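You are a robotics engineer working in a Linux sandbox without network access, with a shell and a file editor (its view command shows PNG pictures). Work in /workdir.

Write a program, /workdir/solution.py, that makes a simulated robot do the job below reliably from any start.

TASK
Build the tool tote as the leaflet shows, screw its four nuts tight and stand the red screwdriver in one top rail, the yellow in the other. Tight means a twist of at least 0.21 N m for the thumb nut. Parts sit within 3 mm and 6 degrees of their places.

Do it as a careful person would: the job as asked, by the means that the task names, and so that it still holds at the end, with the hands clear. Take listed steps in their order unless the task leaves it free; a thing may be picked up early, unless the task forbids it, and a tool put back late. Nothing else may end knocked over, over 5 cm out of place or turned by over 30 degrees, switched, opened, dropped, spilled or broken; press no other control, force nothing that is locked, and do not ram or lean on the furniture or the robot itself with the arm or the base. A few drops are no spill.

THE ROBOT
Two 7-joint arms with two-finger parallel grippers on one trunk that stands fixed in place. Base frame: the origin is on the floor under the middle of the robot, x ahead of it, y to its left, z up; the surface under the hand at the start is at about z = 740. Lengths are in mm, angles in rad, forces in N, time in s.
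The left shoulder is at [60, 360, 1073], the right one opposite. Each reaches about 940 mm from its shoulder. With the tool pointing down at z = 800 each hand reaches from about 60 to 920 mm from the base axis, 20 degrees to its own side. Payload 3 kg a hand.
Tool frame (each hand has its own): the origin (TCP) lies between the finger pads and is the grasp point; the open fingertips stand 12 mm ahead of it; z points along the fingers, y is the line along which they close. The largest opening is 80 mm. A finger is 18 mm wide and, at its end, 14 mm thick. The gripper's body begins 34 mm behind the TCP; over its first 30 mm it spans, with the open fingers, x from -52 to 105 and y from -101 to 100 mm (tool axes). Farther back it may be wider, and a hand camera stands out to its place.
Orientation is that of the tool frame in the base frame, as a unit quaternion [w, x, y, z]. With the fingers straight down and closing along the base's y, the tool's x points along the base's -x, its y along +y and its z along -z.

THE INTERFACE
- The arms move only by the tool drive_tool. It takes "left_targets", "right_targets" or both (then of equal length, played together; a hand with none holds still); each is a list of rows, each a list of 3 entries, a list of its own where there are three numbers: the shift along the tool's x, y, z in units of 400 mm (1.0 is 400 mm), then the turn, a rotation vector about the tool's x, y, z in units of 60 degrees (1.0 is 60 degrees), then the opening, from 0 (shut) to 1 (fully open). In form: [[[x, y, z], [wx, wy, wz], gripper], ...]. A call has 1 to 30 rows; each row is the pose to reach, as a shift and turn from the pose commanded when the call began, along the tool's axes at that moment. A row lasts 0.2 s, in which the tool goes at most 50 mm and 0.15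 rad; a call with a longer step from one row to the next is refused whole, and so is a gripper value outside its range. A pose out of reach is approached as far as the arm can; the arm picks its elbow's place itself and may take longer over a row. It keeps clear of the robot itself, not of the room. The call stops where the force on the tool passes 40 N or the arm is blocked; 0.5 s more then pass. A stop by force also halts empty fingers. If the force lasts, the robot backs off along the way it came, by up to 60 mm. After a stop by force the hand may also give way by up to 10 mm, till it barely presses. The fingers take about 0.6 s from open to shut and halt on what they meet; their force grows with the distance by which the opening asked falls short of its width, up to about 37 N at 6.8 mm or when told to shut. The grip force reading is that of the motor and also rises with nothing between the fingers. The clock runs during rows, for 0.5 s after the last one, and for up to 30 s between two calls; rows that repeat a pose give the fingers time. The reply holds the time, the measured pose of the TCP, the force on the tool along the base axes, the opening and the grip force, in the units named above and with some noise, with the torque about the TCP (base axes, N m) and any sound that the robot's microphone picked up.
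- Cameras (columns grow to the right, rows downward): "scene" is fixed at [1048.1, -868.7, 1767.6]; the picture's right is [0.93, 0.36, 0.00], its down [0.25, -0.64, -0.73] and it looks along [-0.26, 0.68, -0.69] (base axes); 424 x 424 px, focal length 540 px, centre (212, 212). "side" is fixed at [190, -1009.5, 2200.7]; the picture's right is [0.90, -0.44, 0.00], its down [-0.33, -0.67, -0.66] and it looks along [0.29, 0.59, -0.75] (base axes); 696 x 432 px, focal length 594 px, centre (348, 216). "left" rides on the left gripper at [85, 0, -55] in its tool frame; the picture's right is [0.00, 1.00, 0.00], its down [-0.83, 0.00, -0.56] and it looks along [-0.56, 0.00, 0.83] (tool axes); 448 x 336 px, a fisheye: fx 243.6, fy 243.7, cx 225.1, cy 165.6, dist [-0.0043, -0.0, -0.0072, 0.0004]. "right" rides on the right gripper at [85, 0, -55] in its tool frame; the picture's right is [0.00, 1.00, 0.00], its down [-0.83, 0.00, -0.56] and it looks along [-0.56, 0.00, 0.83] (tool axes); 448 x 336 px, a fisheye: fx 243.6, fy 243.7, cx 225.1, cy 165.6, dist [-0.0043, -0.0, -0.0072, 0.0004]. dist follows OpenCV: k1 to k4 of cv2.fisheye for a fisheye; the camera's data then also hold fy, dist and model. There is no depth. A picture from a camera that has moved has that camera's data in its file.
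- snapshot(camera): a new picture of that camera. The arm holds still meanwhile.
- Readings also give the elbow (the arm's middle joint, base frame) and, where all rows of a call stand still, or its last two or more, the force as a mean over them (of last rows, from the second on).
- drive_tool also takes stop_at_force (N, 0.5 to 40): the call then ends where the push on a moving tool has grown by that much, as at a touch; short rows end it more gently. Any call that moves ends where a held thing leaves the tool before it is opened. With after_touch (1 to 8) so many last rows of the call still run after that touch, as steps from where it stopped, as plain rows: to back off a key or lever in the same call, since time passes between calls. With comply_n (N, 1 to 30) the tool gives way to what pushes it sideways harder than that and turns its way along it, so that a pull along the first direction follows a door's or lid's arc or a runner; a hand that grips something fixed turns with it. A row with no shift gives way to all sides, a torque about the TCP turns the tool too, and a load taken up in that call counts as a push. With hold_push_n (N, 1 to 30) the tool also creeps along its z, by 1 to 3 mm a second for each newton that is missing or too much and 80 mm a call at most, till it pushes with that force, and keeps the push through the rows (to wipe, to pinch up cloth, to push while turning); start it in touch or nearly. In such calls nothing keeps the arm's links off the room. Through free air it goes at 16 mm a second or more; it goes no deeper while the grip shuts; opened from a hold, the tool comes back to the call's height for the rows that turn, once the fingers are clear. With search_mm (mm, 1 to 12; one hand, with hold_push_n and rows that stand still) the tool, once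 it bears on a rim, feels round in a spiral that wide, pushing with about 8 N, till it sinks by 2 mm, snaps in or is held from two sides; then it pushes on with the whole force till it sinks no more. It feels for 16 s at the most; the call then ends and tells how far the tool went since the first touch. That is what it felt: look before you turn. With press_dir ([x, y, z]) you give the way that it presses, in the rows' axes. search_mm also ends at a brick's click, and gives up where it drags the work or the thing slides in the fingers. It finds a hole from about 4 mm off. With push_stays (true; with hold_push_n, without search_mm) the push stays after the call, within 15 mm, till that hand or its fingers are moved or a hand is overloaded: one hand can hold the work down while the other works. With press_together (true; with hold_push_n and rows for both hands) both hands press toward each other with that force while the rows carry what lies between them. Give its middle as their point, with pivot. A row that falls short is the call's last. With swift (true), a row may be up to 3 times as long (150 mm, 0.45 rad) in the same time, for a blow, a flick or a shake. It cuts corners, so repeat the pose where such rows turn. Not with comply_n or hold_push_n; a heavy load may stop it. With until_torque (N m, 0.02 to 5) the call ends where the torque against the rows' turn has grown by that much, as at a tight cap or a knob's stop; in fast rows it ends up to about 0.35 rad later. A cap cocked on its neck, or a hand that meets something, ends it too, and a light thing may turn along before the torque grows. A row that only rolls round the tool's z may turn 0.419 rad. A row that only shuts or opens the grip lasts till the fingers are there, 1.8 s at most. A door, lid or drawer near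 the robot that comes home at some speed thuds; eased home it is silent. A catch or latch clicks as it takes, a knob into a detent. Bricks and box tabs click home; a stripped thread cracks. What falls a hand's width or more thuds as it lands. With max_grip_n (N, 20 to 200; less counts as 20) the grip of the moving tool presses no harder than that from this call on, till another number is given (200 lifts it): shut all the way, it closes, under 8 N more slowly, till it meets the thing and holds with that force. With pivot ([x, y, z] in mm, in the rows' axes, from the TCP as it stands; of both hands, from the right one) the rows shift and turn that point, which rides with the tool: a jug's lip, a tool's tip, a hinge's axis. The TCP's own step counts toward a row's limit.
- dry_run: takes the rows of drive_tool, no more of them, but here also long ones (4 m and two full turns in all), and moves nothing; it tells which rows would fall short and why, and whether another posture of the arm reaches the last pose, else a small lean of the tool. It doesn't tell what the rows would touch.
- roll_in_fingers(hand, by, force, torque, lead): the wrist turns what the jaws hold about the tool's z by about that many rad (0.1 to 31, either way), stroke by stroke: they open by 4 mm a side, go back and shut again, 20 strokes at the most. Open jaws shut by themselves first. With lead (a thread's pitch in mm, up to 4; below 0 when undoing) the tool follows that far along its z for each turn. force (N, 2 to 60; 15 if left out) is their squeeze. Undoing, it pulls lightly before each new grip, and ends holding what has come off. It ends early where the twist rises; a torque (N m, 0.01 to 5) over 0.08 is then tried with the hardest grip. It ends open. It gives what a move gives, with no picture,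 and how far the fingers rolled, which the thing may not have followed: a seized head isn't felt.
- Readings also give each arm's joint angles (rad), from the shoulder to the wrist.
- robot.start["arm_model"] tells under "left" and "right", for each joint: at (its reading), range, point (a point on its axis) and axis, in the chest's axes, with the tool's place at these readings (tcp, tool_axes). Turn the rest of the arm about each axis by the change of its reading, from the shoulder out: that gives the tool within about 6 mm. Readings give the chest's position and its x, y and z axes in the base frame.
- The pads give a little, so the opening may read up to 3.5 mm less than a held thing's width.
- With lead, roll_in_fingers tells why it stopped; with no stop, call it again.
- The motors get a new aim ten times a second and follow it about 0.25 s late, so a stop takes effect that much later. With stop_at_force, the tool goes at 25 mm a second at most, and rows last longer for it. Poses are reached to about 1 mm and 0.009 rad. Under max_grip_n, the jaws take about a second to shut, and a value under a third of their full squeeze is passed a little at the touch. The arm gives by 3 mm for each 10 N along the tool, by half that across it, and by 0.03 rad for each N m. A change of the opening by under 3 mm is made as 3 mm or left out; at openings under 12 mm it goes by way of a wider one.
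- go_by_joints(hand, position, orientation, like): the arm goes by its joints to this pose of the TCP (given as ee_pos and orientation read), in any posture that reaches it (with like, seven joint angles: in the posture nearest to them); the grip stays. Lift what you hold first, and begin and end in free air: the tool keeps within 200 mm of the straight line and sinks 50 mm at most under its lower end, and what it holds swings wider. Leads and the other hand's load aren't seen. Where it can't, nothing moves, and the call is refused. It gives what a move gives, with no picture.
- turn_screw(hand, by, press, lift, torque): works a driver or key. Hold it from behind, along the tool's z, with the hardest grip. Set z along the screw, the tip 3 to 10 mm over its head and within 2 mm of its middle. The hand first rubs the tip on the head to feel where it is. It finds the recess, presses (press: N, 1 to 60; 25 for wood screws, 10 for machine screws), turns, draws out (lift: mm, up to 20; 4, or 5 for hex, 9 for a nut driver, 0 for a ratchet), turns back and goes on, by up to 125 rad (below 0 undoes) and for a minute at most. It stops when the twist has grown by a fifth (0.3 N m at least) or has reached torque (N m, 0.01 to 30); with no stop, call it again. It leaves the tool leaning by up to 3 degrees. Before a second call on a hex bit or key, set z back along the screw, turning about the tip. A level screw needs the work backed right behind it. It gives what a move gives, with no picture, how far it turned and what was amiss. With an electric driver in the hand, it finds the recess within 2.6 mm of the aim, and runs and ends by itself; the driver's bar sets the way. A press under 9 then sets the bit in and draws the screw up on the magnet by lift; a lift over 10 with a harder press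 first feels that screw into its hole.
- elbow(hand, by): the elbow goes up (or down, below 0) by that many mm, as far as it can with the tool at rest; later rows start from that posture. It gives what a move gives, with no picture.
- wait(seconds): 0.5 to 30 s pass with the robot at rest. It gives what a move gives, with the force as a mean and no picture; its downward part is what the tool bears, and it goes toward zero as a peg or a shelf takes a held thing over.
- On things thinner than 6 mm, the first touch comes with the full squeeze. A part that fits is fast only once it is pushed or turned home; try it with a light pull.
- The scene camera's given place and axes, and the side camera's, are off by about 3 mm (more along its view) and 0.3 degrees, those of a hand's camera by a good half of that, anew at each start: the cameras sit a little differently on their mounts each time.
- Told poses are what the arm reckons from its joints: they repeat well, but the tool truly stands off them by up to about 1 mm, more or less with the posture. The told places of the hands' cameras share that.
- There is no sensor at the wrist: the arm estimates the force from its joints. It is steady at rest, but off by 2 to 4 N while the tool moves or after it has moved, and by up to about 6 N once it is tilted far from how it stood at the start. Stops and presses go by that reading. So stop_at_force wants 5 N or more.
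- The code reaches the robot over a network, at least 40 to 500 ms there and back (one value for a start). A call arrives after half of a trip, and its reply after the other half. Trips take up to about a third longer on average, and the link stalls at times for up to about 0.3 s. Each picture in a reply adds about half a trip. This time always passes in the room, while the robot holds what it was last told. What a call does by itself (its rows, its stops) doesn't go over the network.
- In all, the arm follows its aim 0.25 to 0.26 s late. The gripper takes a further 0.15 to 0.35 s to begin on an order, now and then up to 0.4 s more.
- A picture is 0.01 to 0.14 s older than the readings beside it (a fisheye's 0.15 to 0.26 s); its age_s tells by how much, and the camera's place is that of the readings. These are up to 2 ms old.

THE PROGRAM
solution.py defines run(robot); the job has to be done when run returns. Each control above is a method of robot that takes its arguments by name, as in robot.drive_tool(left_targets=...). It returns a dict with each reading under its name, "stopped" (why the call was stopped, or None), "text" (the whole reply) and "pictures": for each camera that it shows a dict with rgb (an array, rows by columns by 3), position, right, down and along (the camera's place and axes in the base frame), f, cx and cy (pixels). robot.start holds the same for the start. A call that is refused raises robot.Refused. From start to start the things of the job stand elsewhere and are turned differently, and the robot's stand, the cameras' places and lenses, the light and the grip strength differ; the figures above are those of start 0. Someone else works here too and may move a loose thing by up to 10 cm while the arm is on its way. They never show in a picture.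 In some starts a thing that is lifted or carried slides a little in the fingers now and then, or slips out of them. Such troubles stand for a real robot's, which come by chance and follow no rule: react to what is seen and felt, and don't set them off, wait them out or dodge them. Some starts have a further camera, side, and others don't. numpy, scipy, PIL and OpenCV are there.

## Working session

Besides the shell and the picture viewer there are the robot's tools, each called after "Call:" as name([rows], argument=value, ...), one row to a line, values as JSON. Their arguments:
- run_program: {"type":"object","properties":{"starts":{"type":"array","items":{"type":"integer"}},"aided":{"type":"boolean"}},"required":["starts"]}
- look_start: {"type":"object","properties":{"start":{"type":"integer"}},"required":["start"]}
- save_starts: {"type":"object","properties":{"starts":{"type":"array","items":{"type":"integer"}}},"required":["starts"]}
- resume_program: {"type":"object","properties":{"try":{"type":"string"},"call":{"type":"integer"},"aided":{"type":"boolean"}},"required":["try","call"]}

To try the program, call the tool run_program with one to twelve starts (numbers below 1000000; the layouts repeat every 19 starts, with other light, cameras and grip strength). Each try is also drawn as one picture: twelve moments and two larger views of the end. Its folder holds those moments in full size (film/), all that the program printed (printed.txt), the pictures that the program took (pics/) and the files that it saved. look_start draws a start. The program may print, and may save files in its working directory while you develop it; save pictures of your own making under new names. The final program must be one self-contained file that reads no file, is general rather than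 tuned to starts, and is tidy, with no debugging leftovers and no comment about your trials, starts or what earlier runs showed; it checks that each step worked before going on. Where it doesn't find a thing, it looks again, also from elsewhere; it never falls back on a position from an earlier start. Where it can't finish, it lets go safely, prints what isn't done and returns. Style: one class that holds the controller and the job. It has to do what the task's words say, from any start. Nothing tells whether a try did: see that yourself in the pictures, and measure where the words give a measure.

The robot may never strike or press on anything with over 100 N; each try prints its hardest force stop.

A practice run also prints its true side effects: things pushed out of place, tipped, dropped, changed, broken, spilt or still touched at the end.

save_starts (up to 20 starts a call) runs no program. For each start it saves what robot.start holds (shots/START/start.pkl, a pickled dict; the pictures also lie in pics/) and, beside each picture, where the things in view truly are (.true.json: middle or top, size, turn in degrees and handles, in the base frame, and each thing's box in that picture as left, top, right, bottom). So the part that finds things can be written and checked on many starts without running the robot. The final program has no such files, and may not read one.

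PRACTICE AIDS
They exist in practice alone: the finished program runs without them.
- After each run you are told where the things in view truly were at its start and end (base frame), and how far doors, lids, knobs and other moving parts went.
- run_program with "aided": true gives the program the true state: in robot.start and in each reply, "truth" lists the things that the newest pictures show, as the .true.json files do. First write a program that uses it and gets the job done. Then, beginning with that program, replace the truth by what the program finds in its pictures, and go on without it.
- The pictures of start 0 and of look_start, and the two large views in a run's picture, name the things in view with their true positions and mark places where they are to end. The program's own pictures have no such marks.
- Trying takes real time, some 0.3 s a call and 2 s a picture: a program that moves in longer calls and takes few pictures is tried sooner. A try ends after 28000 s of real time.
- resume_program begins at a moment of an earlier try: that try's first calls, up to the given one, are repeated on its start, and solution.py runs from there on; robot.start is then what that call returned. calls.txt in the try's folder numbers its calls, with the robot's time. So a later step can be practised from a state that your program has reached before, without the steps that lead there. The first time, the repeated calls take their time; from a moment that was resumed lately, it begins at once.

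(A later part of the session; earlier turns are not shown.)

```bash
cd /workdir; cat src/10_geometry.py src/20_parts.py src/30_vision.py
```

```text
"""Build the tool tote of the leaflet with two arms and their hand cameras.

Lengths are in mm and angles in degrees unless named otherwise. A pose is a 4 x 4 matrix.
Parts are found in plan views made from the hand cameras' pictures; their exact poses come from
fitting the edges of small solid models to the pictures.
"""
import itertools
import math
from collections import namedtuple
from types import SimpleNamespace

import cv2
import numpy as np
from scipy.optimize import least_squares
from scipy.spatial import cKDTree
from scipy.spatial.transform import Rotation

# ---------------------------------------------------------------- poses

UP = np.array([0.0, 0.0, 1.0])
NOTHING = np.zeros((0, 3))


def pose(x=0.0, y=0.0, z=0.0, yaw=0.0):
    c, s = np.cos(np.radians(yaw)), np.sin(np.radians(yaw))
    return np.array([[c, -s, 0, x], [s, c, 0, y], [0, 0, 1, z], [0, 0, 0, 1.0]])


def twist(x):
    """The pose for a shift and a rotation vector, six numbers in all."""
    T = np.eye(4)
    T[:3, :3] = cv2.Rodrigues(np.radians(np.asarray(x[3:6], float)))[0]
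    T[:3, 3] = x[:3]
    return T


def untwist(T):
    return np.r_[T[:3, 3], Rotation.from_matrix(T[:3, :3]).as_rotvec(degrees=True)]


def inv(T):
    out = np.eye(4)
    out[:3, :3] = T[:3, :3].T
    out[:3, 3] = -T[:3, :3].T @ T[:3, 3]
    return out


def carry(T, points):
    return np.asarray(points, float) @ T[:3, :3].T + T[:3, 3]


def raised(T, dz):
    return pose(z=dz) @ T


def yaw_of(T):
    return np.degrees(np.arctan2(T[1, 0], T[0, 0]))


def tilt_of(T):
    return np.degrees(np.arccos(np.clip(T[2, 2], -1, 1)))


def wrap(angle, period=360.0):
    return (angle + period / 2) % period - period / 2


def apart(A, B):
    return float(np.hypot(*(A[:2, 3] - B[:2, 3])))


def apart3(A, B):
    return float(np.linalg.norm(A[:3, 3] - B[:3, 3]))


def upright(T):
    return pose(*T[:3, 3], yaw_of(T))


def unit(v):
    return v / (np.linalg.norm(v, axis=-1, keepdims=True) + 1e-12)


def tool(point, yaw=0.0, lean=0.0, roll=0.0):
    """A tool pose. At yaw 0 the camera is on the robot's side; lean points the fingers away from it."""
    return pose(*point, yaw) @ twist([0, 0, 0, roll, 0, 0]) @ twist([0, 0, 0, 0, 180 - lean, 0])


# ---------------------------------------------------------------- solid models

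# edges: short straight pieces (n, 2, 3); boxes: corners (n, 2, 3); rounds: upright cones (x, y, z0, z1, r0, r1)
Shape = namedtuple("Shape", "edges boxes rounds")


def box(x0, x1, y0, y1, z0, z1):
    return [[x0, y0, z0], [x1, y1, z1]]


def line(a, b, step):
    a, b = np.array(a, float), np.array(b, float)
    cuts = np.linspace(a, b, max(1, int(round(np.linalg.norm(b - a) / step))) + 1)
    return [[p, q] for p, q in zip(cuts, cuts[1:])]


def outline(corners, z, step):
    return [e for a, b in zip(corners, corners[1:] + corners[:1]) for e in line([*a, z], [*b, z], step)]


def circle(x, y, z, r, n):
    a = np.linspace(0, 2 * np.pi, n + 1)
    r = r * (1 + 1 / np.cos(np.pi / n)) / 2
    ring = np.c_[x + r * np.cos(a), y + r * np.sin(a), np.full(n + 1, z)]
    return [[p, q] for p, q in zip(ring, ring[1:])]


def solid(boxes=(), step=None, edges=(), rounds=()):
    """A shape made of boxes and cones; with step, the boxes' true edges are added to the given ones."""
    boxes = np.array(boxes, float).reshape(-1, 2, 3)
    edges = list(edges)
    for axis in range(3 if step else 0):
        u, v = [a for a in range(3) if a != axis]
        stops = np.unique(boxes[:, :, axis])
        probes = np.zeros((4, 3))
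        probes[:, [u, v]] = 0.05 * np.array([[1, 1], [1, -1], [-1, 1], [-1, -1]])
        for a, b, (lo, hi) in itertools.product(np.unique(boxes[:, :, u]), np.unique(boxes[:, :, v]),
                                                zip(stops, stops[1:])):
            ends = np.zeros((2, 3))
            ends[:, u], ends[:, v], ends[:, axis] = a, b, (lo, hi)
            near = (ends.mean(0) + probes)[:, None]
            if ((near > boxes[:, 0]) & (near < boxes[:, 1])).all(2).any(1).sum() % 2:
                edges += line(*ends, step)
    return Shape(np.array(edges, float).reshape(-1, 2, 3), boxes, np.array(rounds, float).reshape(-1, 6))


def merged(placed):
    """One shape from (shape, pose) pairs whose poses are turned by quarter turns only."""
    rounds = [np.r_[carry(T, [*r[:2], 0])[:2], r[2:4] + T[2, 3], r[4:]] for s, T in placed for r in s.rounds]
    return Shape(np.concatenate([carry(T, s.edges) for s, T in placed]),
                 np.concatenate([np.sort(carry(T, s.boxes), 1) for s, T in placed]),
                 np.array(rounds).reshape(-1, 6))


def distance(shape, points):
    """How far each point is from the shape; 0 inside it."""
    p = points[:, None]
    gap = np.maximum(np.maximum(shape.boxes[:, 0] - p, p - shape.boxes[:, 1]), 0)
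    best = np.sqrt((gap ** 2).sum(2)).min(1, initial=1e6)
    for x, y, z0, z1, *radii in shape.rounds:
        side = np.maximum(np.hypot(points[:, 0] - x, points[:, 1] - y) - max(radii), 0)
        best = np.minimum(best, np.hypot(side, np.maximum(np.maximum(z0 - points[:, 2], points[:, 2] - z1), 0)))
    return best


def screened(shape, eye, points, grow):
    """Which points the shape, grown by a margin, hides from the eye."""
    ray = points - eye
    ray = np.where(np.abs(ray) < 1e-6, 1e-6, ray)
    a = (shape.boxes[:, 0] - grow - eye) / ray[:, None]
    b = (shape.boxes[:, 1] + grow - eye) / ray[:, None]
    enter, leave = np.minimum(a, b).max(2), np.maximum(a, b).min(2)
    hit = ((enter < leave) & (enter < 1) & (leave > 0)).any(1)
    flat = (ray[:, :2] ** 2).sum(1)
    for x, y, z0, z1, *radii in shape.rounds:
        off = eye[:2] - (x, y)
        mid = -(ray[:, :2] @ off) / flat
        room = mid ** 2 - (off @ off - (min(radii) + grow) ** 2) / flat
        half = np.sqrt(np.maximum(room, 0))
        a, b = (z0 - grow - eye[2]) / ray[:, 2], (z1 + grow - eye[2]) / ray[:, 2]
        enter, leave = np.maximum(mid - half, np.minimum(a, b)), np.minimum(mid + half, np.maximum(a, b))
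        hit |= (room > 0) & (enter < leave) & (enter < 1) & (leave > 0)
    return hit


def skin(shape, step):
    """Points all over the shape's surface."""
    points = []
    for lo, hi in shape.boxes:
        axes = [np.linspace(a, b, int(np.ceil((b - a) / step)) + 1) for a, b in zip(lo, hi)]
        grid = np.stack(np.meshgrid(*axes), -1).reshape(-1, 3)
        points.append(grid[((grid == lo) | (grid == hi)).any(1)])
    for x, y, z0, z1, r0, r1 in shape.rounds:
        for z, r in np.linspace((z0, r0), (z1, r1), int(np.ceil((z1 - z0) / step)) + 1):
            points.append(np.array(circle(x, y, z, r, max(6, int(6.3 * r / step))))[:, 0])
    return np.concatenate(points)


# ---------------------------------------------------------------- the parts
# Each part's origin is in the middle of its underside, with x along its length.

TABLE = 740.0
SUNK, DECK, RIM, RAIL_TOP, ROD_TOP = 14.0, 18.0, 88.0, 98.0, 107.0      # heights in the built tote
RODS = [(115.0, 60.0), (-115.0, 60.0), (-115.0, -60.0), (115.0, -60.0)]
NUT_R, NUT_HUB, NUT_H, NUT_GRIP, NUT_GAPE = 13.8, 5.4, 16.0, 15.5, 36.0


def floor_shape():
    cuts = [(90.9, 5.3), (33.9, 5.3), (33.9, 56.3), (26.1, 56.3), (26.1, 5.3)]
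    half = cuts + [(-x, y) for x, y in cuts[::-1]]
    edges = outline(half + [(-x, -y) for x, y in half], DECK, 8)
    edges += outline([(137, 82), (-137, 82), (-137, -82), (137, -82)], DECK, 10)
    for x, y in RODS:
        edges += outline([(x + a, y + b) for a, b in 15.9 * np.array([(1, 1), (-1, 1), (-1, -1), (1, -1)])], DECK, 8)
    rods = [(x, y, DECK, ROD_TOP, 2.8, 2.8) for x, y in RODS]
    return solid([box(-137, 137, -82, 82, 0, DECK)], None, edges, rods)


def post_shape():
    corners = [box(*sorted((4 * a, 15 * a)), *sorted((4 * b, 15 * b)), 0, 74) for a in (1, -1) for b in (1, -1)]
    return solid(corners + [box(-7, 7, -7, 7, 0, 74)], 6, circle(0, 0, 74, 3.75, 8) + circle(0, 0, 0, 3.75, 8))


def board_shape(thickness, panels):
    """A board whose few edges across its thickness count threefold, as they alone place it when seen edge-on."""
    shape = solid([box(x0, x1, -thickness / 2, thickness / 2, z0, z1) for x0, x1, z0, z1 in panels], 7)
    across = shape.edges[:, 0, 1] != shape.edges[:, 1, 1]
    return shape._replace(edges=np.repeat(shape.edges, np.where(across, 3, 1), 0))


def rail_shape():
    holes = [e for x, y, r in ((60, 11, 4), (-60, 11, 4), (0, -5, 3.75)) for e in circle(x, y, 10, r, 10)]
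    return solid([box(-75, 75, -26, 26, 0, 10)], 8, holes)


def nut_shape():
    rims = circle(0, 0, NUT_H, NUT_R, 20) + circle(0, 0, NUT_HUB, NUT_R, 20) + circle(0, 0, NUT_H, 3.05, 10)
    return solid(edges=rims, rounds=[(0, 0, 0, NUT_HUB, 7, 7), (0, 0, NUT_HUB, NUT_H, NUT_R, NUT_R)])


def driver_shape():
    profile = [(57, 10), (59.5, 12), (63, 12), (72, 9), (86, 13), (123, 13), (134, 8.5)]
    handle = [(0, 0, z0, z1, r0, r1) for (z0, r0), (z1, r1) in zip(profile, profile[1:])]
    rims = circle(0, 0, 134, 8.5, 14) + circle(0, 0, 59.5, 12, 14)
    return solid(edges=rims, rounds=[(0, 0, 0, 57, 3, 3)] + handle)


SHAPES = {
    "floor": floor_shape(),
    "post": post_shape(),
    "long": board_shape(6, [(-107, 107, 0, 70)]),
    "short": board_shape(6, [(-52, 52, 0, 70)]),
    "divider": board_shape(6, [(-55.5, -5.5, 0, 73.5), (5.5, 55.5, 0, 73.5), (-55.5, 55.5, 0, 36.5)]),
    "handle": board_shape(9, [(-90, -34, 0, 73.5), (34, 90, 0, 73.5), (-26, 26, 0, 73.5), (-72, 72, 37, 100),
                              (-60, -43, 90, 148), (43, 60, 90, 148), (-60, 60, 129, 148)]),
    "rail": rail_shape(),
    "nut": nut_shape(),
    "red": driver_shape(),
    "yellow": driver_shape(),
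    "rack": solid([box(-136, 136, -145, 145, 0, 22)]),
    "block": solid([box(-65, 65, -20, 20, 0, 44)]),
}
SKINS = {kind: skin(shape, 15 if kind == "rack" else 7) for kind, shape in SHAPES.items()}

# foot: how high it stands over the table as laid out; level: the height at which it shows in a plan view;
# turn: the angle after which it looks the same (0 if round); width: between the fingers;
# sure: the least rating at which it counts as found; entry: how far over its seat it first meets the tote;
# seats: its places in the floor's frame.
Kind = namedtuple("Kind", "name colour foot level turn width sure entry seats")
HOLES = [pose(x, 0, RAIL_TOP - 57) for x in (99, -99)]
KINDS = {
    "floor": Kind("floor", "wood", 0, DECK, 180, 0, 0.1, 0, [pose()]),
    "post": Kind("corner post", None, 0, 74, 90, 30, 0.09, 93, [pose(x, y, SUNK) for x, y in RODS]),
    "short": Kind("short board", "green", 6, 70, 180, 6, 0.1, 70, [pose(x, 0, DECK, 90) for x in (115, -115)]),
    "long": Kind("long board", "green", 6, 70, 180, 6, 0.1, 70, [pose(0, y, DECK) for y in (60, -60)]),
    "divider": Kind("divider", "wood", 6, 73.5, 180, 6, 0.1, 74, [pose(x, 0, SUNK, 90) for x in (30, -30)]),
    "handle": Kind("handle board", "wood", 6, 148, 180, 9, 0.1, 74, [pose(0, 0, SUNK)]),
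    "rail": Kind("top rail", "wood", 0, 10, 360, 52, 0.45, 19, [pose(104, 0, RIM, -90), pose(-104, 0, RIM, 90)]),
    "nut": Kind("thumb nut", "black", 0, NUT_H, 0, 2 * NUT_R, 0.35, 9, [pose(*r, RAIL_TOP) for r in RODS]),
    "red": Kind("red screwdriver", "red", 5, 105, 0, 26, 0.04, 57, HOLES[:1]),
    "yellow": Kind("yellow screwdriver", "yellow", 5, 105, 0, 26, 0.04, 57, HOLES[1:]),
}
BOARDS, DRIVERS, SMALL = ("short", "long", "divider", "handle"), ("red", "yellow"), ("post", "rail", "nut")
FINISHED = np.concatenate([carry(seat, SKINS[k]) for k in KINDS for seat in KINDS[k].seats if k not in DRIVERS])
IN_RACK = [(kind, pose(x, y, 6)) for kind, x, y in [("short", 70, -126), ("short", -70, -126), ("divider", 72, -63),
                                                    ("divider", -72, -63), ("long", 0, 0), ("long", 0, 63),
                                                    ("handle", 0, 126)]]
FLOOR_RIM = np.array(outline([(137, 82), (-137, 82), (-137, -82), (137, -82)], 0, 15))[:, 0]


def footprint(kind):
    return SKINS[kind][SKINS[kind][:, 2] == 0]


def in_way(route, points):
    """Whether the floor, dragged through these poses, comes close to any of the points."""
    return any((np.abs(carry(inv(T), points)[:, :2]) < (137 + 22, 82 + 22)).all(1).any() for T in route)


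def turns(kind):
    """The turns about its upright that leave a part as it is."""
    return [pose(yaw=a) for a in range(0, 360, KINDS[kind].turn or 15)]


# ---------------------------------------------------------------- the hand, in the tool frame

LENS = np.array([85.0, 0.0, -55.0])
CAMERA = pose(*LENS) @ twist([0, 0, 0, 0, -34.16, 0]) @ pose(yaw=90)
PALM = [box(-24, 24, -102, 102, -66, -34), box(-31, 31, -102, 102, -112, -66), box(-52, -24, -17, 17, -81, -45)]
RIG = solid(PALM + [box(70, 112, -17, 17, -84, -44), box(24, 90, -10, 10, -105, -65), box(-95, 0, -36, 36, -158, -100)],
            rounds=[(0, 0, -260, -100, 48, 48)])
RIG_CORNERS = skin(RIG, 60)


def fingers(opening):
    return [box(-x, x, *sorted((side * (opening / 2 + inner), side * (opening / 2 + outer))), z0, z1)
            for x, inner, outer, z0, z1 in ((9, 0, 14, -6, 12), (10, 6, 21, -20, -6), (11, 8, 26, -34, -20))
            for side in (1, -1)]


def tip_depth(lean):
    """How far the fingertips reach below the TCP."""
    return 12 * np.cos(np.radians(lean)) + 9 * abs(np.sin(np.radians(lean)))


def grasps(kind):
    """Ways to hold a part, as (cost, the tool's pose in the part's frame), the cheapest first."""
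    holds = {"post": [(0, 66)], "long": [(-45, 62), (-60, 62)], "short": [(0, 62), (-20, 62)],
             "divider": [(-22, 65.5), (22, 65.5)], "handle": [(-20, 140), (-45, 140), (45, 140)],
             "rail": [(-45, 15), (-60, 15), (60, 15)], "nut": [(0, NUT_GRIP)]}.get(kind, [(0, 113)])
    tilts = (0, 2, -2, 4, -4, 6, -6, 8, -8) if kind == "handle" else (0,)
    found = []
    for (rank, (x, z)), lean, tilt in itertools.product(enumerate(holds), range(-55, 56, 5), tilts):
        grasp = tool((x, 0, max(z, tip_depth(lean) + 3)), 0, lean)
        if distance(RIG, carry(inv(grasp), SKINS[kind])).min() > 3:
            cost = rank + abs(lean) / (5 if lean > 0 else 4) + abs(tilt)
            found += [(cost, twist([0, 0, 0, tilt, 0, 0]) @ pose(yaw=yaw) @ grasp)
                      for yaw in range(0, 360, min(KINDS[kind].turn, 180) or 15)]
    return sorted(found, key=lambda g: g[0])


def squared(grasp):
    """A grasp as it is once the pads have tilted the board to lie flat between them."""
    return twist([0, 0, 0, -np.degrees(np.arcsin(grasp[2, 1])) * np.sign(grasp[1, 1]), 0, 0]) @ grasp


GRASPS = {kind: grasps(kind) for kind in KINDS if kind != "floor"}
UPRIGHT_ON_NUT = [(cost, grasp) for cost, grasp in GRASPS["nut"] if cost == 0]
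AT_BOARD_END = [(lean / 10, pose(yaw=yaw) @ tool((-101, 0, 65), 0, lean)) for lean in (10, 20, 0) for yaw in (0, 180)]
ON_RAIL_TOP = [(abs(lean) / 5, pose(yaw=yaw) @ tool((0, 0, 10 + tip_depth(lean)), 0, lean))
               for lean in sorted(range(-50, 51, 5), key=abs) for yaw in (90, 270)]


def touches(kind):
    """All the ways in which a hand can move a part."""
    return sorted(GRASPS[kind] + (ON_RAIL_TOP if kind == "rail" else []), key=lambda way: way[0])


def lift(kind):
    """How far a part is raised before it is carried off."""
    return 50.0 if kind in DRIVERS else 22.0


def gape(kind):
    """How far the fingers open to take a part."""
    return KINDS[kind].width + (52.0 if kind == "handle" else 22.0)

# ---------------------------------------------------------------- pictures and edge fits

def make_view(picture, opening, mount):
    """A hand camera's picture with its pose; mount corrects the pose that came with it."""
    told = np.eye(4)
    told[:3, :3] = np.array([picture["right"], picture["down"], picture["along"]], float).T
    told[:3, 3] = picture["position"]
    view = SimpleNamespace(rgb=cv2.GaussianBlur(np.asarray(picture["rgb"], np.float32), (0, 0), 0.6),
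                           told=told, pose=told @ mount, tool=told @ inv(CAMERA), hand=solid(PALM + fingers(opening)),
                           focal=np.array([picture["f"], picture["fy"]]), dist=np.array(picture["dist"], float),
                           centre=np.array([picture["cx"], picture["cy"]]))
    view.white = table_colour(view)
    return view


def pixels(view, q):
    """Where points given in the camera's frame lie in its fisheye picture."""
    r = np.hypot(q[..., 0], q[..., 1]) + 1e-9
    t = np.arctan2(r, q[..., 2])
    k, t2 = view.dist, t * t
    bent = t * (1 + t2 * (k[0] + t2 * (k[1] + t2 * (k[2] + t2 * k[3]))))
    return view.centre + view.focal * q[..., :2] * (bent / r)[..., None]


def in_picture(view, uv, margin=4):
    h, w = view.rgb.shape[:2]
    return ((uv > margin) & (uv < (w - 1 - margin, h - 1 - margin))).all(-1) & \
        (np.linalg.norm(uv - view.centre, axis=-1) < 252 - margin)


def colours(view, uv):
    uv = uv.astype(np.float32)
    flat = uv.reshape(len(uv), -1, 2)
    return cv2.remap(view.rgb, flat, None, cv2.INTER_CUBIC, borderMode=cv2.BORDER_REPLICATE).reshape(*uv.shape[:-1], 3)


def seen_edges(view, shape, T, screens):
    """The edge pieces that the view shows of a shape at T; all poses are in the camera's frame."""
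    eye = inv(T)[:3, 3]
    edges = [shape.edges]
    for x, y, z0, z1, r0, r1 in shape.rounds:
        to_eye = eye[:2] - (x, y)
        cosine = (r0 + (r1 - r0) * (eye[2] - z0) / (z1 - z0)) / np.hypot(*to_eye)
        for side in (1, -1) if abs(cosine) < 1 else ():
            a = np.arctan2(to_eye[1], to_eye[0]) + side * np.arccos(cosine)
            ends = [(x + r * np.cos(a), y + r * np.sin(a), z) for z, r in ((z0, r0), (z1, r1))]
            edges.append(np.array(line(*ends, 4)))
    edges = np.concatenate(edges)
    uv = pixels(view, carry(T, edges))
    edges = edges[in_picture(view, uv).all(1) & (np.linalg.norm(uv[:, 1] - uv[:, 0], axis=1) > 1)]
    for other, place, grow in [(shape, T, -0.15)] + screens:
        local = inv(place) @ T
        inner = edges[:, :1] + (edges[:, 1:] - edges[:, :1]) * np.array([[0.1], [0.9]])
        hidden = screened(other, inv(place)[:3, 3], carry(local, inner).reshape(-1, 3), grow)
        edges = edges[~hidden.reshape(-1, 2).any(1)]
    return edges


def edge_profiles(terms, x, sigma, span):
    """Edge strength across each edge piece, every half pixel, and how the piece moves with x."""
    offsets = np.arange(-2 * span - 1, 2 * span + 2) / 2
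    strength, slopes = [], []
    for view, shape, place, screens in terms:
        T = place(x)
        edges = seen_edges(view, shape, T, screens)
        if not len(edges):
            continue
        middle = edges.mean(1)
        run = pixels(view, carry(T, edges[:, :1] + (edges[:, 1:] - edges[:, :1]) * np.linspace(.15, .85, 5)[:, None]))
        across = unit(run[:, -1] - run[:, 0])[:, ::-1] * (1, -1)
        profile = colours(view, run[:, :, None] + offsets[:, None] * across[:, None, None]).mean(1)
        step = np.linalg.norm(profile[:, 2:] - profile[:, :-2], axis=2)
        strength.append(step / np.sqrt(profile.mean((1, 2)).clip(0) + 20)[:, None])
        slope = np.zeros((len(edges), len(x)))
        for i in np.flatnonzero(sigma):
            moved = pixels(view, carry(place(x + 0.01 * np.eye(len(x))[i]), middle))
            slope[:, i] = 100 * ((moved - run[:, 2]) * across).sum(1)
        slopes.append(slope)
    if not strength:
        return np.zeros((0, len(offsets) - 2)), np.zeros((0, len(x)))
    return np.concatenate(strength), np.concatenate(slopes)


def best_shift(strength, slopes, sigma):
    """The change of the parameters that puts most edge pieces on edges of the picture."""
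    rng = np.random.default_rng(0)
    worth = (strength ** 2 / (strength ** 2 + 1)).astype(np.float32)
    last = worth.shape[1] - 1
    rows = np.arange(len(worth))[:, None]
    speed = np.sqrt((slopes ** 2).mean(0)) + 1e-6
    trials = rng.normal(size=(2000, len(sigma))) * sigma
    for blur in (2.0, 1.0, 0.5, 0.3):
        soft = cv2.GaussianBlur(worth, (0, 0), 2 * blur, sigmaY=1e-3)
        at = np.clip(np.rint(2 * slopes @ trials.T + last / 2), 0, last).astype(int)
        score = soft[rows, at].mean(0) - 0.002 * ((trials / (sigma + 1e-9)) ** 2).sum(1)
        best = trials[np.argsort(-score)[:40]]
        spread = np.minimum(0.5 * sigma, 0.8 * blur / speed)
        trials = np.r_[best, np.repeat(best, 25, 0) + rng.normal(size=(1000, len(sigma))) * spread]
    return best[0]


def align(terms, sigma):
    """Fit parameters of prior spread sigma so that model edges lie on picture edges.

    A term is (view, shape, place, screens), where place(x) is the shape's pose in the camera's frame.
    Gives the parameters, the share of edge pieces that were found, and the spread that is left.
    """
    sigma = np.array(sigma, float)
    x = np.zeros(len(sigma))
    prior = np.diag(1 / (sigma ** 2 + 1e-10))
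    strength, slopes = edge_profiles(terms, x, sigma, 1)
    if len(strength) < 6:
        return x, 0.0, sigma
    span = int(np.clip(2.5 * np.percentile(np.linalg.norm(slopes * sigma, axis=1), 90), 3, 40))
    for size, share in ((span, 1.0), (4, min(1.0, 1.5 / span))):
        strength, slopes = edge_profiles(terms, x, sigma, size)
        if len(strength):
            x = x + best_shift(strength, slopes, sigma * share)
    for width in (1.2, 0.8, 0.6):
        strength, slopes = edge_profiles(terms, x, sigma, 3)
        if len(strength) < 6:
            return x, 0.0, sigma
        left, mid, right = strength[:, :-2], strength[:, 1:-1], strength[:, 2:]
        offset = np.arange(-5, 6) / 2 + 0.25 * (left - right) / np.minimum(left + right - 2 * mid, -1e-6)
        peak = np.where((mid >= left) & (mid > right), mid, 0)
        pick = np.arange(len(peak)), np.argmax(peak * np.exp(-np.minimum((offset / (2 * width)) ** 2, 50)), 1)
        offset, peak = np.where(peak[pick] > 0, offset[pick], 9), peak[pick]
        change = np.zeros(len(x))
        for _ in range(6):
            miss = offset - slopes @ change
            weight = peak ** 2 / (peak ** 2 + 1) / (1 + (miss / width) ** 2) ** 2 / 0.5 ** 2
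            normal = slopes.T @ (slopes * weight[:, None]) + prior
            change = np.linalg.solve(normal, slopes.T @ (weight * offset) - prior @ x)
        x = x + change
    found = (np.abs(miss) < 0.8) * peak ** 2 / (peak ** 2 + 0.25)
    return x, float(found.mean()), np.sqrt(np.diag(np.linalg.inv(normal)))


def screens_for(view, others):
    """The view's own hand and the other (shape, pose) pairs as things that hide, in the camera's frame."""
    to_camera = inv(view.pose)
    return [(view.hand, to_camera @ view.tool, 2.0)] + [(shape, to_camera @ T, 0.8) for shape, T in others]


def fit_all(placed, views, sigma, others=()):
    """Refine (shape, pose) pairs as one rigid body; sigma is along and about the first one's axes.

    Gives the first one's new pose, the share of edge pieces that were found, and the spread that is left.
    """
    first = placed[0][1]
    terms = [(v, shape, lambda x, A=inv(v.pose) @ first, B=inv(first) @ T: A @ twist(x) @ B,
              screens_for(v, [*others, *placed[:i], *placed[i + 1:]]))
             for v in views for i, (shape, T) in enumerate(placed)]
    x, quality, spread = align(terms, sigma)
    return first @ twist(x), quality, spread


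def fit(shape, T, views, sigma, others=()):
    return fit_all([(shape, T)], views, sigma, others)
```

```bash
cd /workdir; cat src/35_find.py src/40_paths.py src/50_arms.py
```

```text
# ---------------------------------------------------------------- finding parts in plan views

CELL = 2.0


def tint(rgb, colour):
    """Where a picture, in which the table is (1, 1, 1), has the colour."""
    r, g, b = np.moveaxis(rgb, -1, 0)
    if colour == "green":
        return g > 1.25 * r
    if colour == "red":
        return r > 2.2 * g
    if colour == "yellow":
        return (g > 2.8 * b) & (g > 0.72 * r)
    if colour == "wood":
        return (r > 1.3 * b) & (r > g) & (r < 2.2 * g)
    return (colour == "black") & (np.maximum(np.abs(r - g), np.abs(b - g)) < 0.1 + 0.1 * g) & (g < 0.55)


def seen_on(view, points):
    """The colours, with the table as white, that the view shows at a grid of points, and where it sees them."""
    uv = pixels(view, carry(inv(view.pose), points))
    few = points[::4, ::4]
    hidden = screened(view.hand, LENS, carry(inv(view.tool), few.reshape(-1, 3)), 4).reshape(few.shape[:2])
    hidden = np.kron(hidden, np.ones((4, 4), bool))[:uv.shape[0], :uv.shape[1]]
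    return colours(view, uv) / view.white, in_picture(view, uv) & ~hidden


def table_colour(view):
    points = np.stack(np.meshgrid(np.arange(540, 920, 8.0), np.arange(-480, 560, 8.0), TABLE), -1)[:, :, 0]
    view.white = 1.0
    rgb, ok = seen_on(view, points)
    rgb = rgb[ok] if ok.sum() > 50 else view.rgb.reshape(-1, 3)
    colourful = np.ptp(rgb, axis=1) / (rgb.sum(1) + 1) - rgb.sum(1) / 8000
    return np.median(rgb[colourful <= np.percentile(colourful, 30)], 0) + 1


def plan_view(views, xs, ys, z, colour):
    """Over a level plane: the edges that the views agree on, as doubled directions, and the colour's share."""
    points = np.stack(np.meshgrid(xs, ys, z, indexing="ij"), -1)[:, :, 0]
    total = np.zeros((len(xs), len(ys), 3), np.float32)
    weights = np.full((len(xs), len(ys), 1), 1e-3, np.float32)
    for view in views:
        eye = view.pose[:3, 3]
        near = np.ix_(np.abs(xs - eye[0]) < 560, np.abs(ys - eye[1]) < 400)
        if min(points[near].shape[:2]) < 4 or eye[2] < z + 20:
            continue
        rgb, ok = seen_on(view, points[near])
        tone = np.sqrt(rgb.clip(0)).astype(np.float32)
        dx, dy = cv2.Sobel(tone, -1, 0, 1), cv2.Sobel(tone, -1, 1, 0)
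        power = (dx ** 2 + dy ** 2).sum(2) + 0.4 ** 2
        field = np.dstack([(dx ** 2 - dy ** 2).sum(2) / power, 2 * (dx * dy).sum(2) / power, tint(rgb, colour)])
        weight = cv2.erode(ok.astype(np.float32), None) * (250 / np.linalg.norm(points[near] - eye, axis=2)) ** 3
        total[near] += field * weight[..., None]
        weights[near] += weight[..., None]
    return cv2.GaussianBlur(total / weights, (0, 0), 0.7)


def stencil(shape, top, yaw, half):
    """What plan_view shows around a shape whose top face lies in the plane."""
    out = np.zeros((2 * half + 1, 2 * half + 1, 3), np.float32)
    edges = carry(pose(yaw=yaw), shape.edges[(np.abs(shape.edges[:, :, 2] - top) < 0.1).all(1)])[:, :, :2]
    run = edges[:, 1] - edges[:, 0]
    angle, length = 2 * np.arctan2(run[:, 0], -run[:, 1]), np.linalg.norm(run, axis=1)
    for share in np.linspace(0.0625, 0.9375, 8):
        i, j = np.rint((edges[:, 0] + share * run) / CELL + half).astype(int).T
        np.add.at(out[:, :, :2], (i, j), np.c_[np.cos(angle), np.sin(angle)] * length[:, None] / length.sum() / 8)
    cells = CELL * np.arange(-half, half + 1)
    grid = np.stack(np.meshgrid(cells, cells, top - 0.1, indexing="ij"), -1).reshape(-1, 3)
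    gap = distance(shape, carry(pose(yaw=-yaw), grid)).reshape(out.shape[:2])
    inside, around = gap == 0, (gap > 3) & (gap < 9)
    out[:, :, 2] = 0.5 * (inside / inside.sum() - around / around.sum())
    return out


def candidates(views, kind, area, count):
    """The likeliest (score, pose) pairs for a part that stands as it was laid out."""
    shape, info = SHAPES[kind], KINDS[kind]
    radius = np.linalg.norm(SKINS[kind][:, :2], axis=1).max()
    half = int(radius / CELL) + 6
    xs, ys = (np.arange(lo - half * CELL, hi + half * CELL, CELL) for lo, hi in area)
    field = plan_view(views, xs, ys, TABLE + info.foot + info.level, info.colour)
    best, turn = -9.0, 0.0
    for yaw in np.arange(0, min(info.turn, 180) or 1, max(2.5, 210 / radius)):
        score = cv2.matchTemplate(field, stencil(shape, info.level, yaw, half), cv2.TM_CCORR)
        best, turn = np.maximum(best, score), np.where(score > best, yaw, turn)
    found = []
    for _ in range(count):
        i, j = np.unravel_index(best.argmax(), best.shape)
        found.append((float(best[i, j]), pose(xs[i + half], ys[j + half], TABLE + info.foot, turn[i, j])))
        cv2.circle(best, (int(j), int(i)), int(min(1.5 * radius, 40) / CELL), -9.0, -1)
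    return found


def nearest_views(views, kind, T, count=3):
    """The nearest views that show most of a part at T."""
    points = carry(T, SKINS[kind][::len(SKINS[kind]) // 30 + 1])

    def shown(view):
        free = ~screened(view.hand, LENS, carry(inv(view.tool), points), 2)
        return (free & in_picture(view, pixels(view, carry(inv(view.pose), points)))).mean()

    return sorted([v for v in views if shown(v) > 0.5], key=lambda v: np.linalg.norm(v.pose[:3, 3] - T[:3, 3]))[:count]


# ---------------------------------------------------------------- reach and paths

UPPER_ARM, FOREARM, WRIST_OFFSET, WRIST_TO_TCP = 326.6, 392.8, 88.0, 207.0
WRIST_MIDDLE, WRIST_SWING = 45.0, 164.0     # the last joint's range; its middle is turned toward the other arm


# stretch: the mm that the arm could still go out; turn: the last joint's angle from its middle
Posture = namedtuple("Posture", "stretch turn wrist outward elbow")


def posture(shoulder, T):
    """How the arm stands, with its elbow up, when the tool is at T."""
    zx, zy, zz = T[:3, 2].tolist()
    flange = x, y, z = (T[:3, 3] - WRIST_TO_TCP * T[:3, 2] - shoulder).tolist()
    pitch, least = 0.0, math.asin(max(zz, -1.0)) + 0.2
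    for _ in range(3):
        flat = math.cos(pitch) / math.hypot(x, y)
        along = flat * (x * zx + y * zy) + math.sin(pitch) * zz
        outward = flat * x - along * zx, flat * y - along * zy, math.sin(pitch) - along * zz
        scale = WRIST_OFFSET / math.hypot(*outward)
        x, y, z = (f - scale * o for f, o in zip(flange, outward))
        span = math.hypot(x, y, z)
        dip = math.acos(min(1.0, (FOREARM ** 2 + span ** 2 - UPPER_ARM ** 2) / (2 * FOREARM * span)))
        slope = math.asin(z / span) - dip
        pitch = max(min(slope - 0.21, 0.0), least)
    outward, flat = np.array(outward) * scale / WRIST_OFFSET, math.cos(slope) / math.hypot(x, y)
    last = math.degrees(math.atan2(outward @ T[:3, 1], -outward @ T[:3, 0]))
    wrist = shoulder + (x, y, z)
    return Posture(UPPER_ARM + FOREARM - span, wrap(last - math.copysign(WRIST_MIDDLE, shoulder[1])),
                   wrist, outward, wrist - FOREARM * np.array([flat * x, flat * y, math.sin(slope)]))


def arm_gap(shoulder, T, points):
    """How close the wrist's housing and the forearm come to the points and the table."""
    arm = posture(shoulder, T)
    axis = np.cross(arm.outward, T[:3, 2])
    points = above(points, arm.wrist[2] - 125) - arm.wrist
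    along = points @ axis
    around = np.sqrt(np.maximum((points ** 2).sum(1) - along ** 2, 0))
    gaps = [np.hypot(np.maximum(np.abs(along - 40) - 100, 0), np.maximum(around - 56, 0)).min(initial=99),
            arm.wrist[2] - 56 + min(140 * axis[2], -60 * axis[2]) - TABLE]
    for start in (20 * axis, 90 * axis):
        run = arm.elbow - arm.wrist - start
        share = np.clip((points - start) @ run / (run @ run), 0, 1)
        gaps.append(np.linalg.norm(points - start - share[:, None] * run, axis=1).min(initial=150) - 52)
    return min(gaps) - 4


def heap(*clouds):
    """Point clouds as one, the lowest points first."""
    points = np.concatenate([NOTHING, *clouds])
    return points[np.argsort(points[:, 2])]


def above(points, z):
    return points[np.searchsorted(points[:, 2], z):]


def split(shoulder, T):
    """A tool pose as place, swing from upright, and a yaw that keeps within the last joint's range."""
    axis = np.cross(-UP, T[:3, 2])
    swing = unit(axis) * np.degrees(np.arctan2(np.linalg.norm(axis), -T[2, 2]))
    upright = twist([0, 0, 0, *-swing]) @ T @ inv(tool((0, 0, 0)))
    arm = T[:3, 3] - WRIST_TO_TCP * T[:3, 2] - shoulder
    about = np.degrees(np.arctan2(arm[1], arm[0])) - np.sign(shoulder[1]) * WRIST_MIDDLE - posture(shoulder, T).turn
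    return np.r_[T[:3, 3], swing, about + wrap(yaw_of(upright) - about)]


def nearest_on(path, T):
    """The pose on a path that lies nearest to T."""
    poses = [A @ twist(share * untwist(inv(A) @ B)) for A, B in zip(path, path[1:]) for share in np.linspace(0, 1, 21)]
    return min(poses, key=lambda P: np.linalg.norm(untwist(inv(P) @ T)))


def between(shoulder, A, B, step=40.0, turn=7.5):
    """Tool poses from A to B, evenly spaced."""
    a, b = split(shoulder, A), split(shoulder, B)
    change = b - a
    n = int(max(np.linalg.norm(change[:3]) / step, (np.linalg.norm(change[3:6]) + abs(change[6])) / turn)) + 1
    return [twist(x[:6]) @ tool((0, 0, 0), x[6]) for x in np.linspace(a, b, n + 1)[1:]]


# ---------------------------------------------------------------- the job

HANDS = ("left", "right")
OTHER = {"left": "right", "right": "left"}
SIDE = {"left": 1, "right": -1}
WORKTOP = ((530, 990), (-680, 680))
NEAR_EDGE, RIGHT_EDGE = 520.0, -480.0                       # the table reaches at least this far
LEAFLET_FOOT, LEAFLET_END = 935.0, -215.0                   # the leaflet leans back from beyond this x, left of this y
SITE = pose(630, -20, TABLE, 90)                            # about where both hands reach all of the tote
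HOVER = 30.0                                                # how far above its entry a part is first looked at
DITHER = [(0, 0, 0), (0, 0, 0), (0.7, 0, 0), (-0.7, 0, 0), (0, 0.7, 0), (0, -0.7, 0), (0, 0, 0.5), (0, 0, -0.5)]

# cost: of the grasp itself; cramp: what little room and a long way add to it
Hold = namedtuple("Hold", "hand grasp cost cramp")


class Trouble(Exception):
    """A step did not go as planned."""


class ToteBuilder:
    def __init__(self, robot):
        self.robot = robot
        self.now = robot.start
        chest = np.eye(4)
        chest[:3, :3], chest[:3, 3] = np.array(self.now["chest axes"]).T, self.now["chest position"]
        self.shoulder = {h: carry(chest, robot.start["arm_model"][h]["point"][1]) for h in HANDS}
        self.bias = {h: np.zeros(3) for h in HANDS}         # the tool's reading less its place by the camera's data
        self.aim = {h: self.tcp(h) for h in HANDS}          # the pose last commanded
        self.opening = {h: 80.0 for h in HANDS}
        self.mount = {h: np.eye(4) for h in HANDS}          # how each camera truly sits
        self.calibrated = {h: False for h in HANDS}
        self.held = {h: None for h in HANDS}
        self.floor = None
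        self.loose = []                                     # parts on the table
        self.built = [SimpleNamespace(kind="floor", seat=pose())]       # parts in the tote
        self.stands = []                                    # the boards' rack and the screwdrivers' block
        self.block_home = None                              # where the block stood, while it is pulled aside
        self.drag = None                                    # how the floor is going to be dragged
        self.sited = False                                  # whether the floor lies where it is to stay

    # ------------------------------------------------------------ the arms

    def tcp(self, hand):
        w, *xyz = self.now[hand + "_orientation"]
        T = pose(*self.now[hand + "_ee_pos"] - self.bias[hand])
        T[:3, :3] = Rotation.from_quat([*xyz, w]).as_matrix()
        return T

    def width(self, hand):
        return self.now[hand + "_gripper_width"]

    def bearing(self, hand, point):
        arm = point - self.shoulder[hand]
        return np.degrees(np.arctan2(arm[1], arm[0]))

    def reaches(self, hand, T, spare=4.0):
        arm = posture(self.shoulder[hand], T)
        return spare < arm.stretch < 460 and abs(arm.turn) < WRIST_SWING - 15

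    def pulled_in(self, hand, T, spare=4.0):
        """T, drawn toward the shoulder as far as the arm's length asks."""
        inward = unit((self.shoulder[hand] - T[:3, 3]) * (1, 1, 0))
        for _ in range(3):
            T = pose(*inward * max(0.0, spare - posture(self.shoulder[hand], T).stretch)) @ T
        return T

    def drive(self, hand, path, openings=None, **options):
        """Take the tool through the poses, one to a row. Tells whether it was stopped by a force."""
        openings = openings or [self.opening[hand]] * len(path)
        self.opening[hand] = openings[-1]
        for first in range(0, len(path), 20):
            start, part = self.aim[hand], path[first:first + 20]
            steps = [untwist(inv(start) @ T) for T in part]
            rows = [[(s[:3] / 400).tolist(), (s[3:] / 60).tolist(), w / 80] for s, w in zip(steps, openings[first:])]
            self.now = self.robot.drive_tool(**{hand + "_targets": rows}, **options)
            stopped, tcp = self.now["stopped"], self.tcp(hand)
            touched = bool(stopped) and "as much as was asked" in self.now["text"]
            self.aim[hand] = nearest_on([start] + part, tcp) if touched else part[-1]
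            miss = untwist(inv(self.aim[hand]) @ tcp)
            shift, turn = np.linalg.norm(miss[:3]), np.linalg.norm(miss[3:])
            short = "out of reach" in self.now["text"]
            if short or (stopped and not touched) or (not touched and (shift > 1.8 or turn > 1)):
                self.aim[hand] = tcp
            self.check_grip(hand)
            if short or (not options and (stopped or shift > 12 or turn > 5)):
                raise Trouble(f"the {hand} arm did not get where it was sent")
            if stopped:
                return True
        return False

    def check_grip(self, hand):
        part = self.held[hand]
        if part and self.width(hand) < KINDS[part.kind].width - 4.5 - KINDS[part.kind].width / 8:
            self.held[hand], self.aim[hand] = None, self.tcp(hand)
            raise Trouble(f"a {KINDS[part.kind].name} slipped out of the fingers")

    def move(self, hand, T, step=40.0, turn=7.5, rest=0, **options):
        return self.drive(hand, between(self.shoulder[hand], self.aim[hand], T, step, turn) + [T] * rest, **options)

    def feel(self, hand, T, force):
        """Go straight to T till the tool meets this force; slowly at both ends, where it is likely to."""
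        start = self.aim[hand]
        length, gone, shares = max(apart3(start, T), 1.0), 0.0, []
        while gone < length:
            gone += 2.5 if gone < 9 or gone > length - 14 else 5.0
            shares.append(min(1.0, gone / length))
        path = [start @ twist(share * untwist(inv(start) @ T)) for share in shares]
        return self.drive(hand, path + [T], stop_at_force=force)

    def grip(self, hand, opening):
        self.opening[hand] = float(opening)
        self.drive(hand, [self.aim[hand]] * 2)
        return self.width(hand)

    def settle(self, hand, T, points, within=0.45):
        """Move to T, and correct till these points of the tool's frame are where they should be."""
        for _ in range(4):
            self.move(hand, T, step=15, rest=1)
            miss = np.linalg.norm((carry(self.tcp(hand), points) - carry(T, points))[:, :2], axis=1).max()
            if miss < within:
                break
            self.aim[hand] = T @ twist(0.6 * untwist(inv(T) @ self.tcp(hand)))

    def raise_elbow(self, hand):
        """The arm lets its elbow wander sideways, but reach and room are reckoned with it up."""
        arm = posture(self.shoulder[hand], self.aim[hand]).wrist - self.shoulder[hand]
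        aside = unit(np.cross(arm, UP)) @ (self.now[hand + "_elbow"] - self.shoulder[hand])
        if abs(aside) > 110:
            self.now = self.robot.elbow(hand=hand, by=300)
            log("elbow", aside, unit(np.cross(arm, UP)) @ (self.now[hand + "_elbow"] - self.shoulder[hand]))

    def travel(self, hand, T, rest=0):
        """Take the hand to T over everything on the table, with the other hand out of the way."""
        other = OTHER[hand]
        if not self.held[other] and apart(self.aim[other], self.home(other)) > 8 and apart(T, self.home(hand)) > 8:
            self.travel(other, self.home(other))
        shoulder, start, part = self.shoulder[hand], self.aim[hand], self.held[hand]
        cloud = self.cloud()
        low = 835 + (start[2, 3] - (start @ part.grasp)[2, 3]) if part else 935
        for height in np.arange(max(low, min(start[2, 3], T[2, 3])), 1150, 20):
            A, B = (raised(P, max(0.0, height - P[2, 3])) for P in (start, T))
            across = [self.pulled_in(hand, P) for P in [A] + between(shoulder, A, B, 36)]
            if all(self.room(hand, P, 80, cloud, part) > 20 for P in across):
                break
        path = between(shoulder, start, across[0], 30) + across[1:] + between(shoulder, across[-1], T, 30)
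        self.drive(hand, [self.pulled_in(hand, P, 2) for P in path] + [T] * rest)
        self.raise_elbow(hand)

    def home(self, hand):
        return tool((430, SIDE[hand] * 480, 1050))

    # ------------------------------------------------------------ room for the hand

    def things(self, *but):
        """Everything on the table as (kind, pose)."""
        parts = [(p.kind, p.pose) for p in self.loose + self.stands if not any(p is b for b in but)]
        built = [p for p in self.built if self.floor is not None and not any(p is b for b in but)]
        return parts + [(p.kind, self.floor @ p.seat) for p in built]

    def cloud(self, *but):
        return heap(*(carry(T, SKINS[kind]) for kind, T in self.things(*but)))

    def room(self, hand, T, opening, cloud, part=None):
        """The gap, up to 25 mm, that the hand at T and the part in it leave to the table and the cloud's points."""
        corners = carry(T, RIG_CORNERS)
        lowest = corners[:, 2].min()
        leaflet = np.maximum(LEAFLET_FOOT + 0.3 * (corners[:, 2] - TABLE) - corners[:, 0], LEAFLET_END - corners[:, 1])
        gaps = [25, lowest - TABLE, leaflet.min() + 10, arm_gap(self.shoulder[hand], T, cloud)]
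        bodies = [(RIG, T, lowest), (Shape((), np.array(fingers(opening)), ()), T, T[2, 3] - 20)]
        if part:
            bodies.append((SHAPES[part.kind], T @ part.grasp, carry(T @ part.grasp, SKINS[part.kind])[:, 2].min()))
        for shape, place, bottom in bodies:
            points = carry(inv(place), above(cloud, bottom - 25))
            reach = np.abs(shape.boxes).max((0, 1), initial=40) + 25
            gaps.append(distance(shape, points[(np.abs(points[:, :2]) < reach[:2]).all(1)]).min(initial=25))
        return min(gaps)
```

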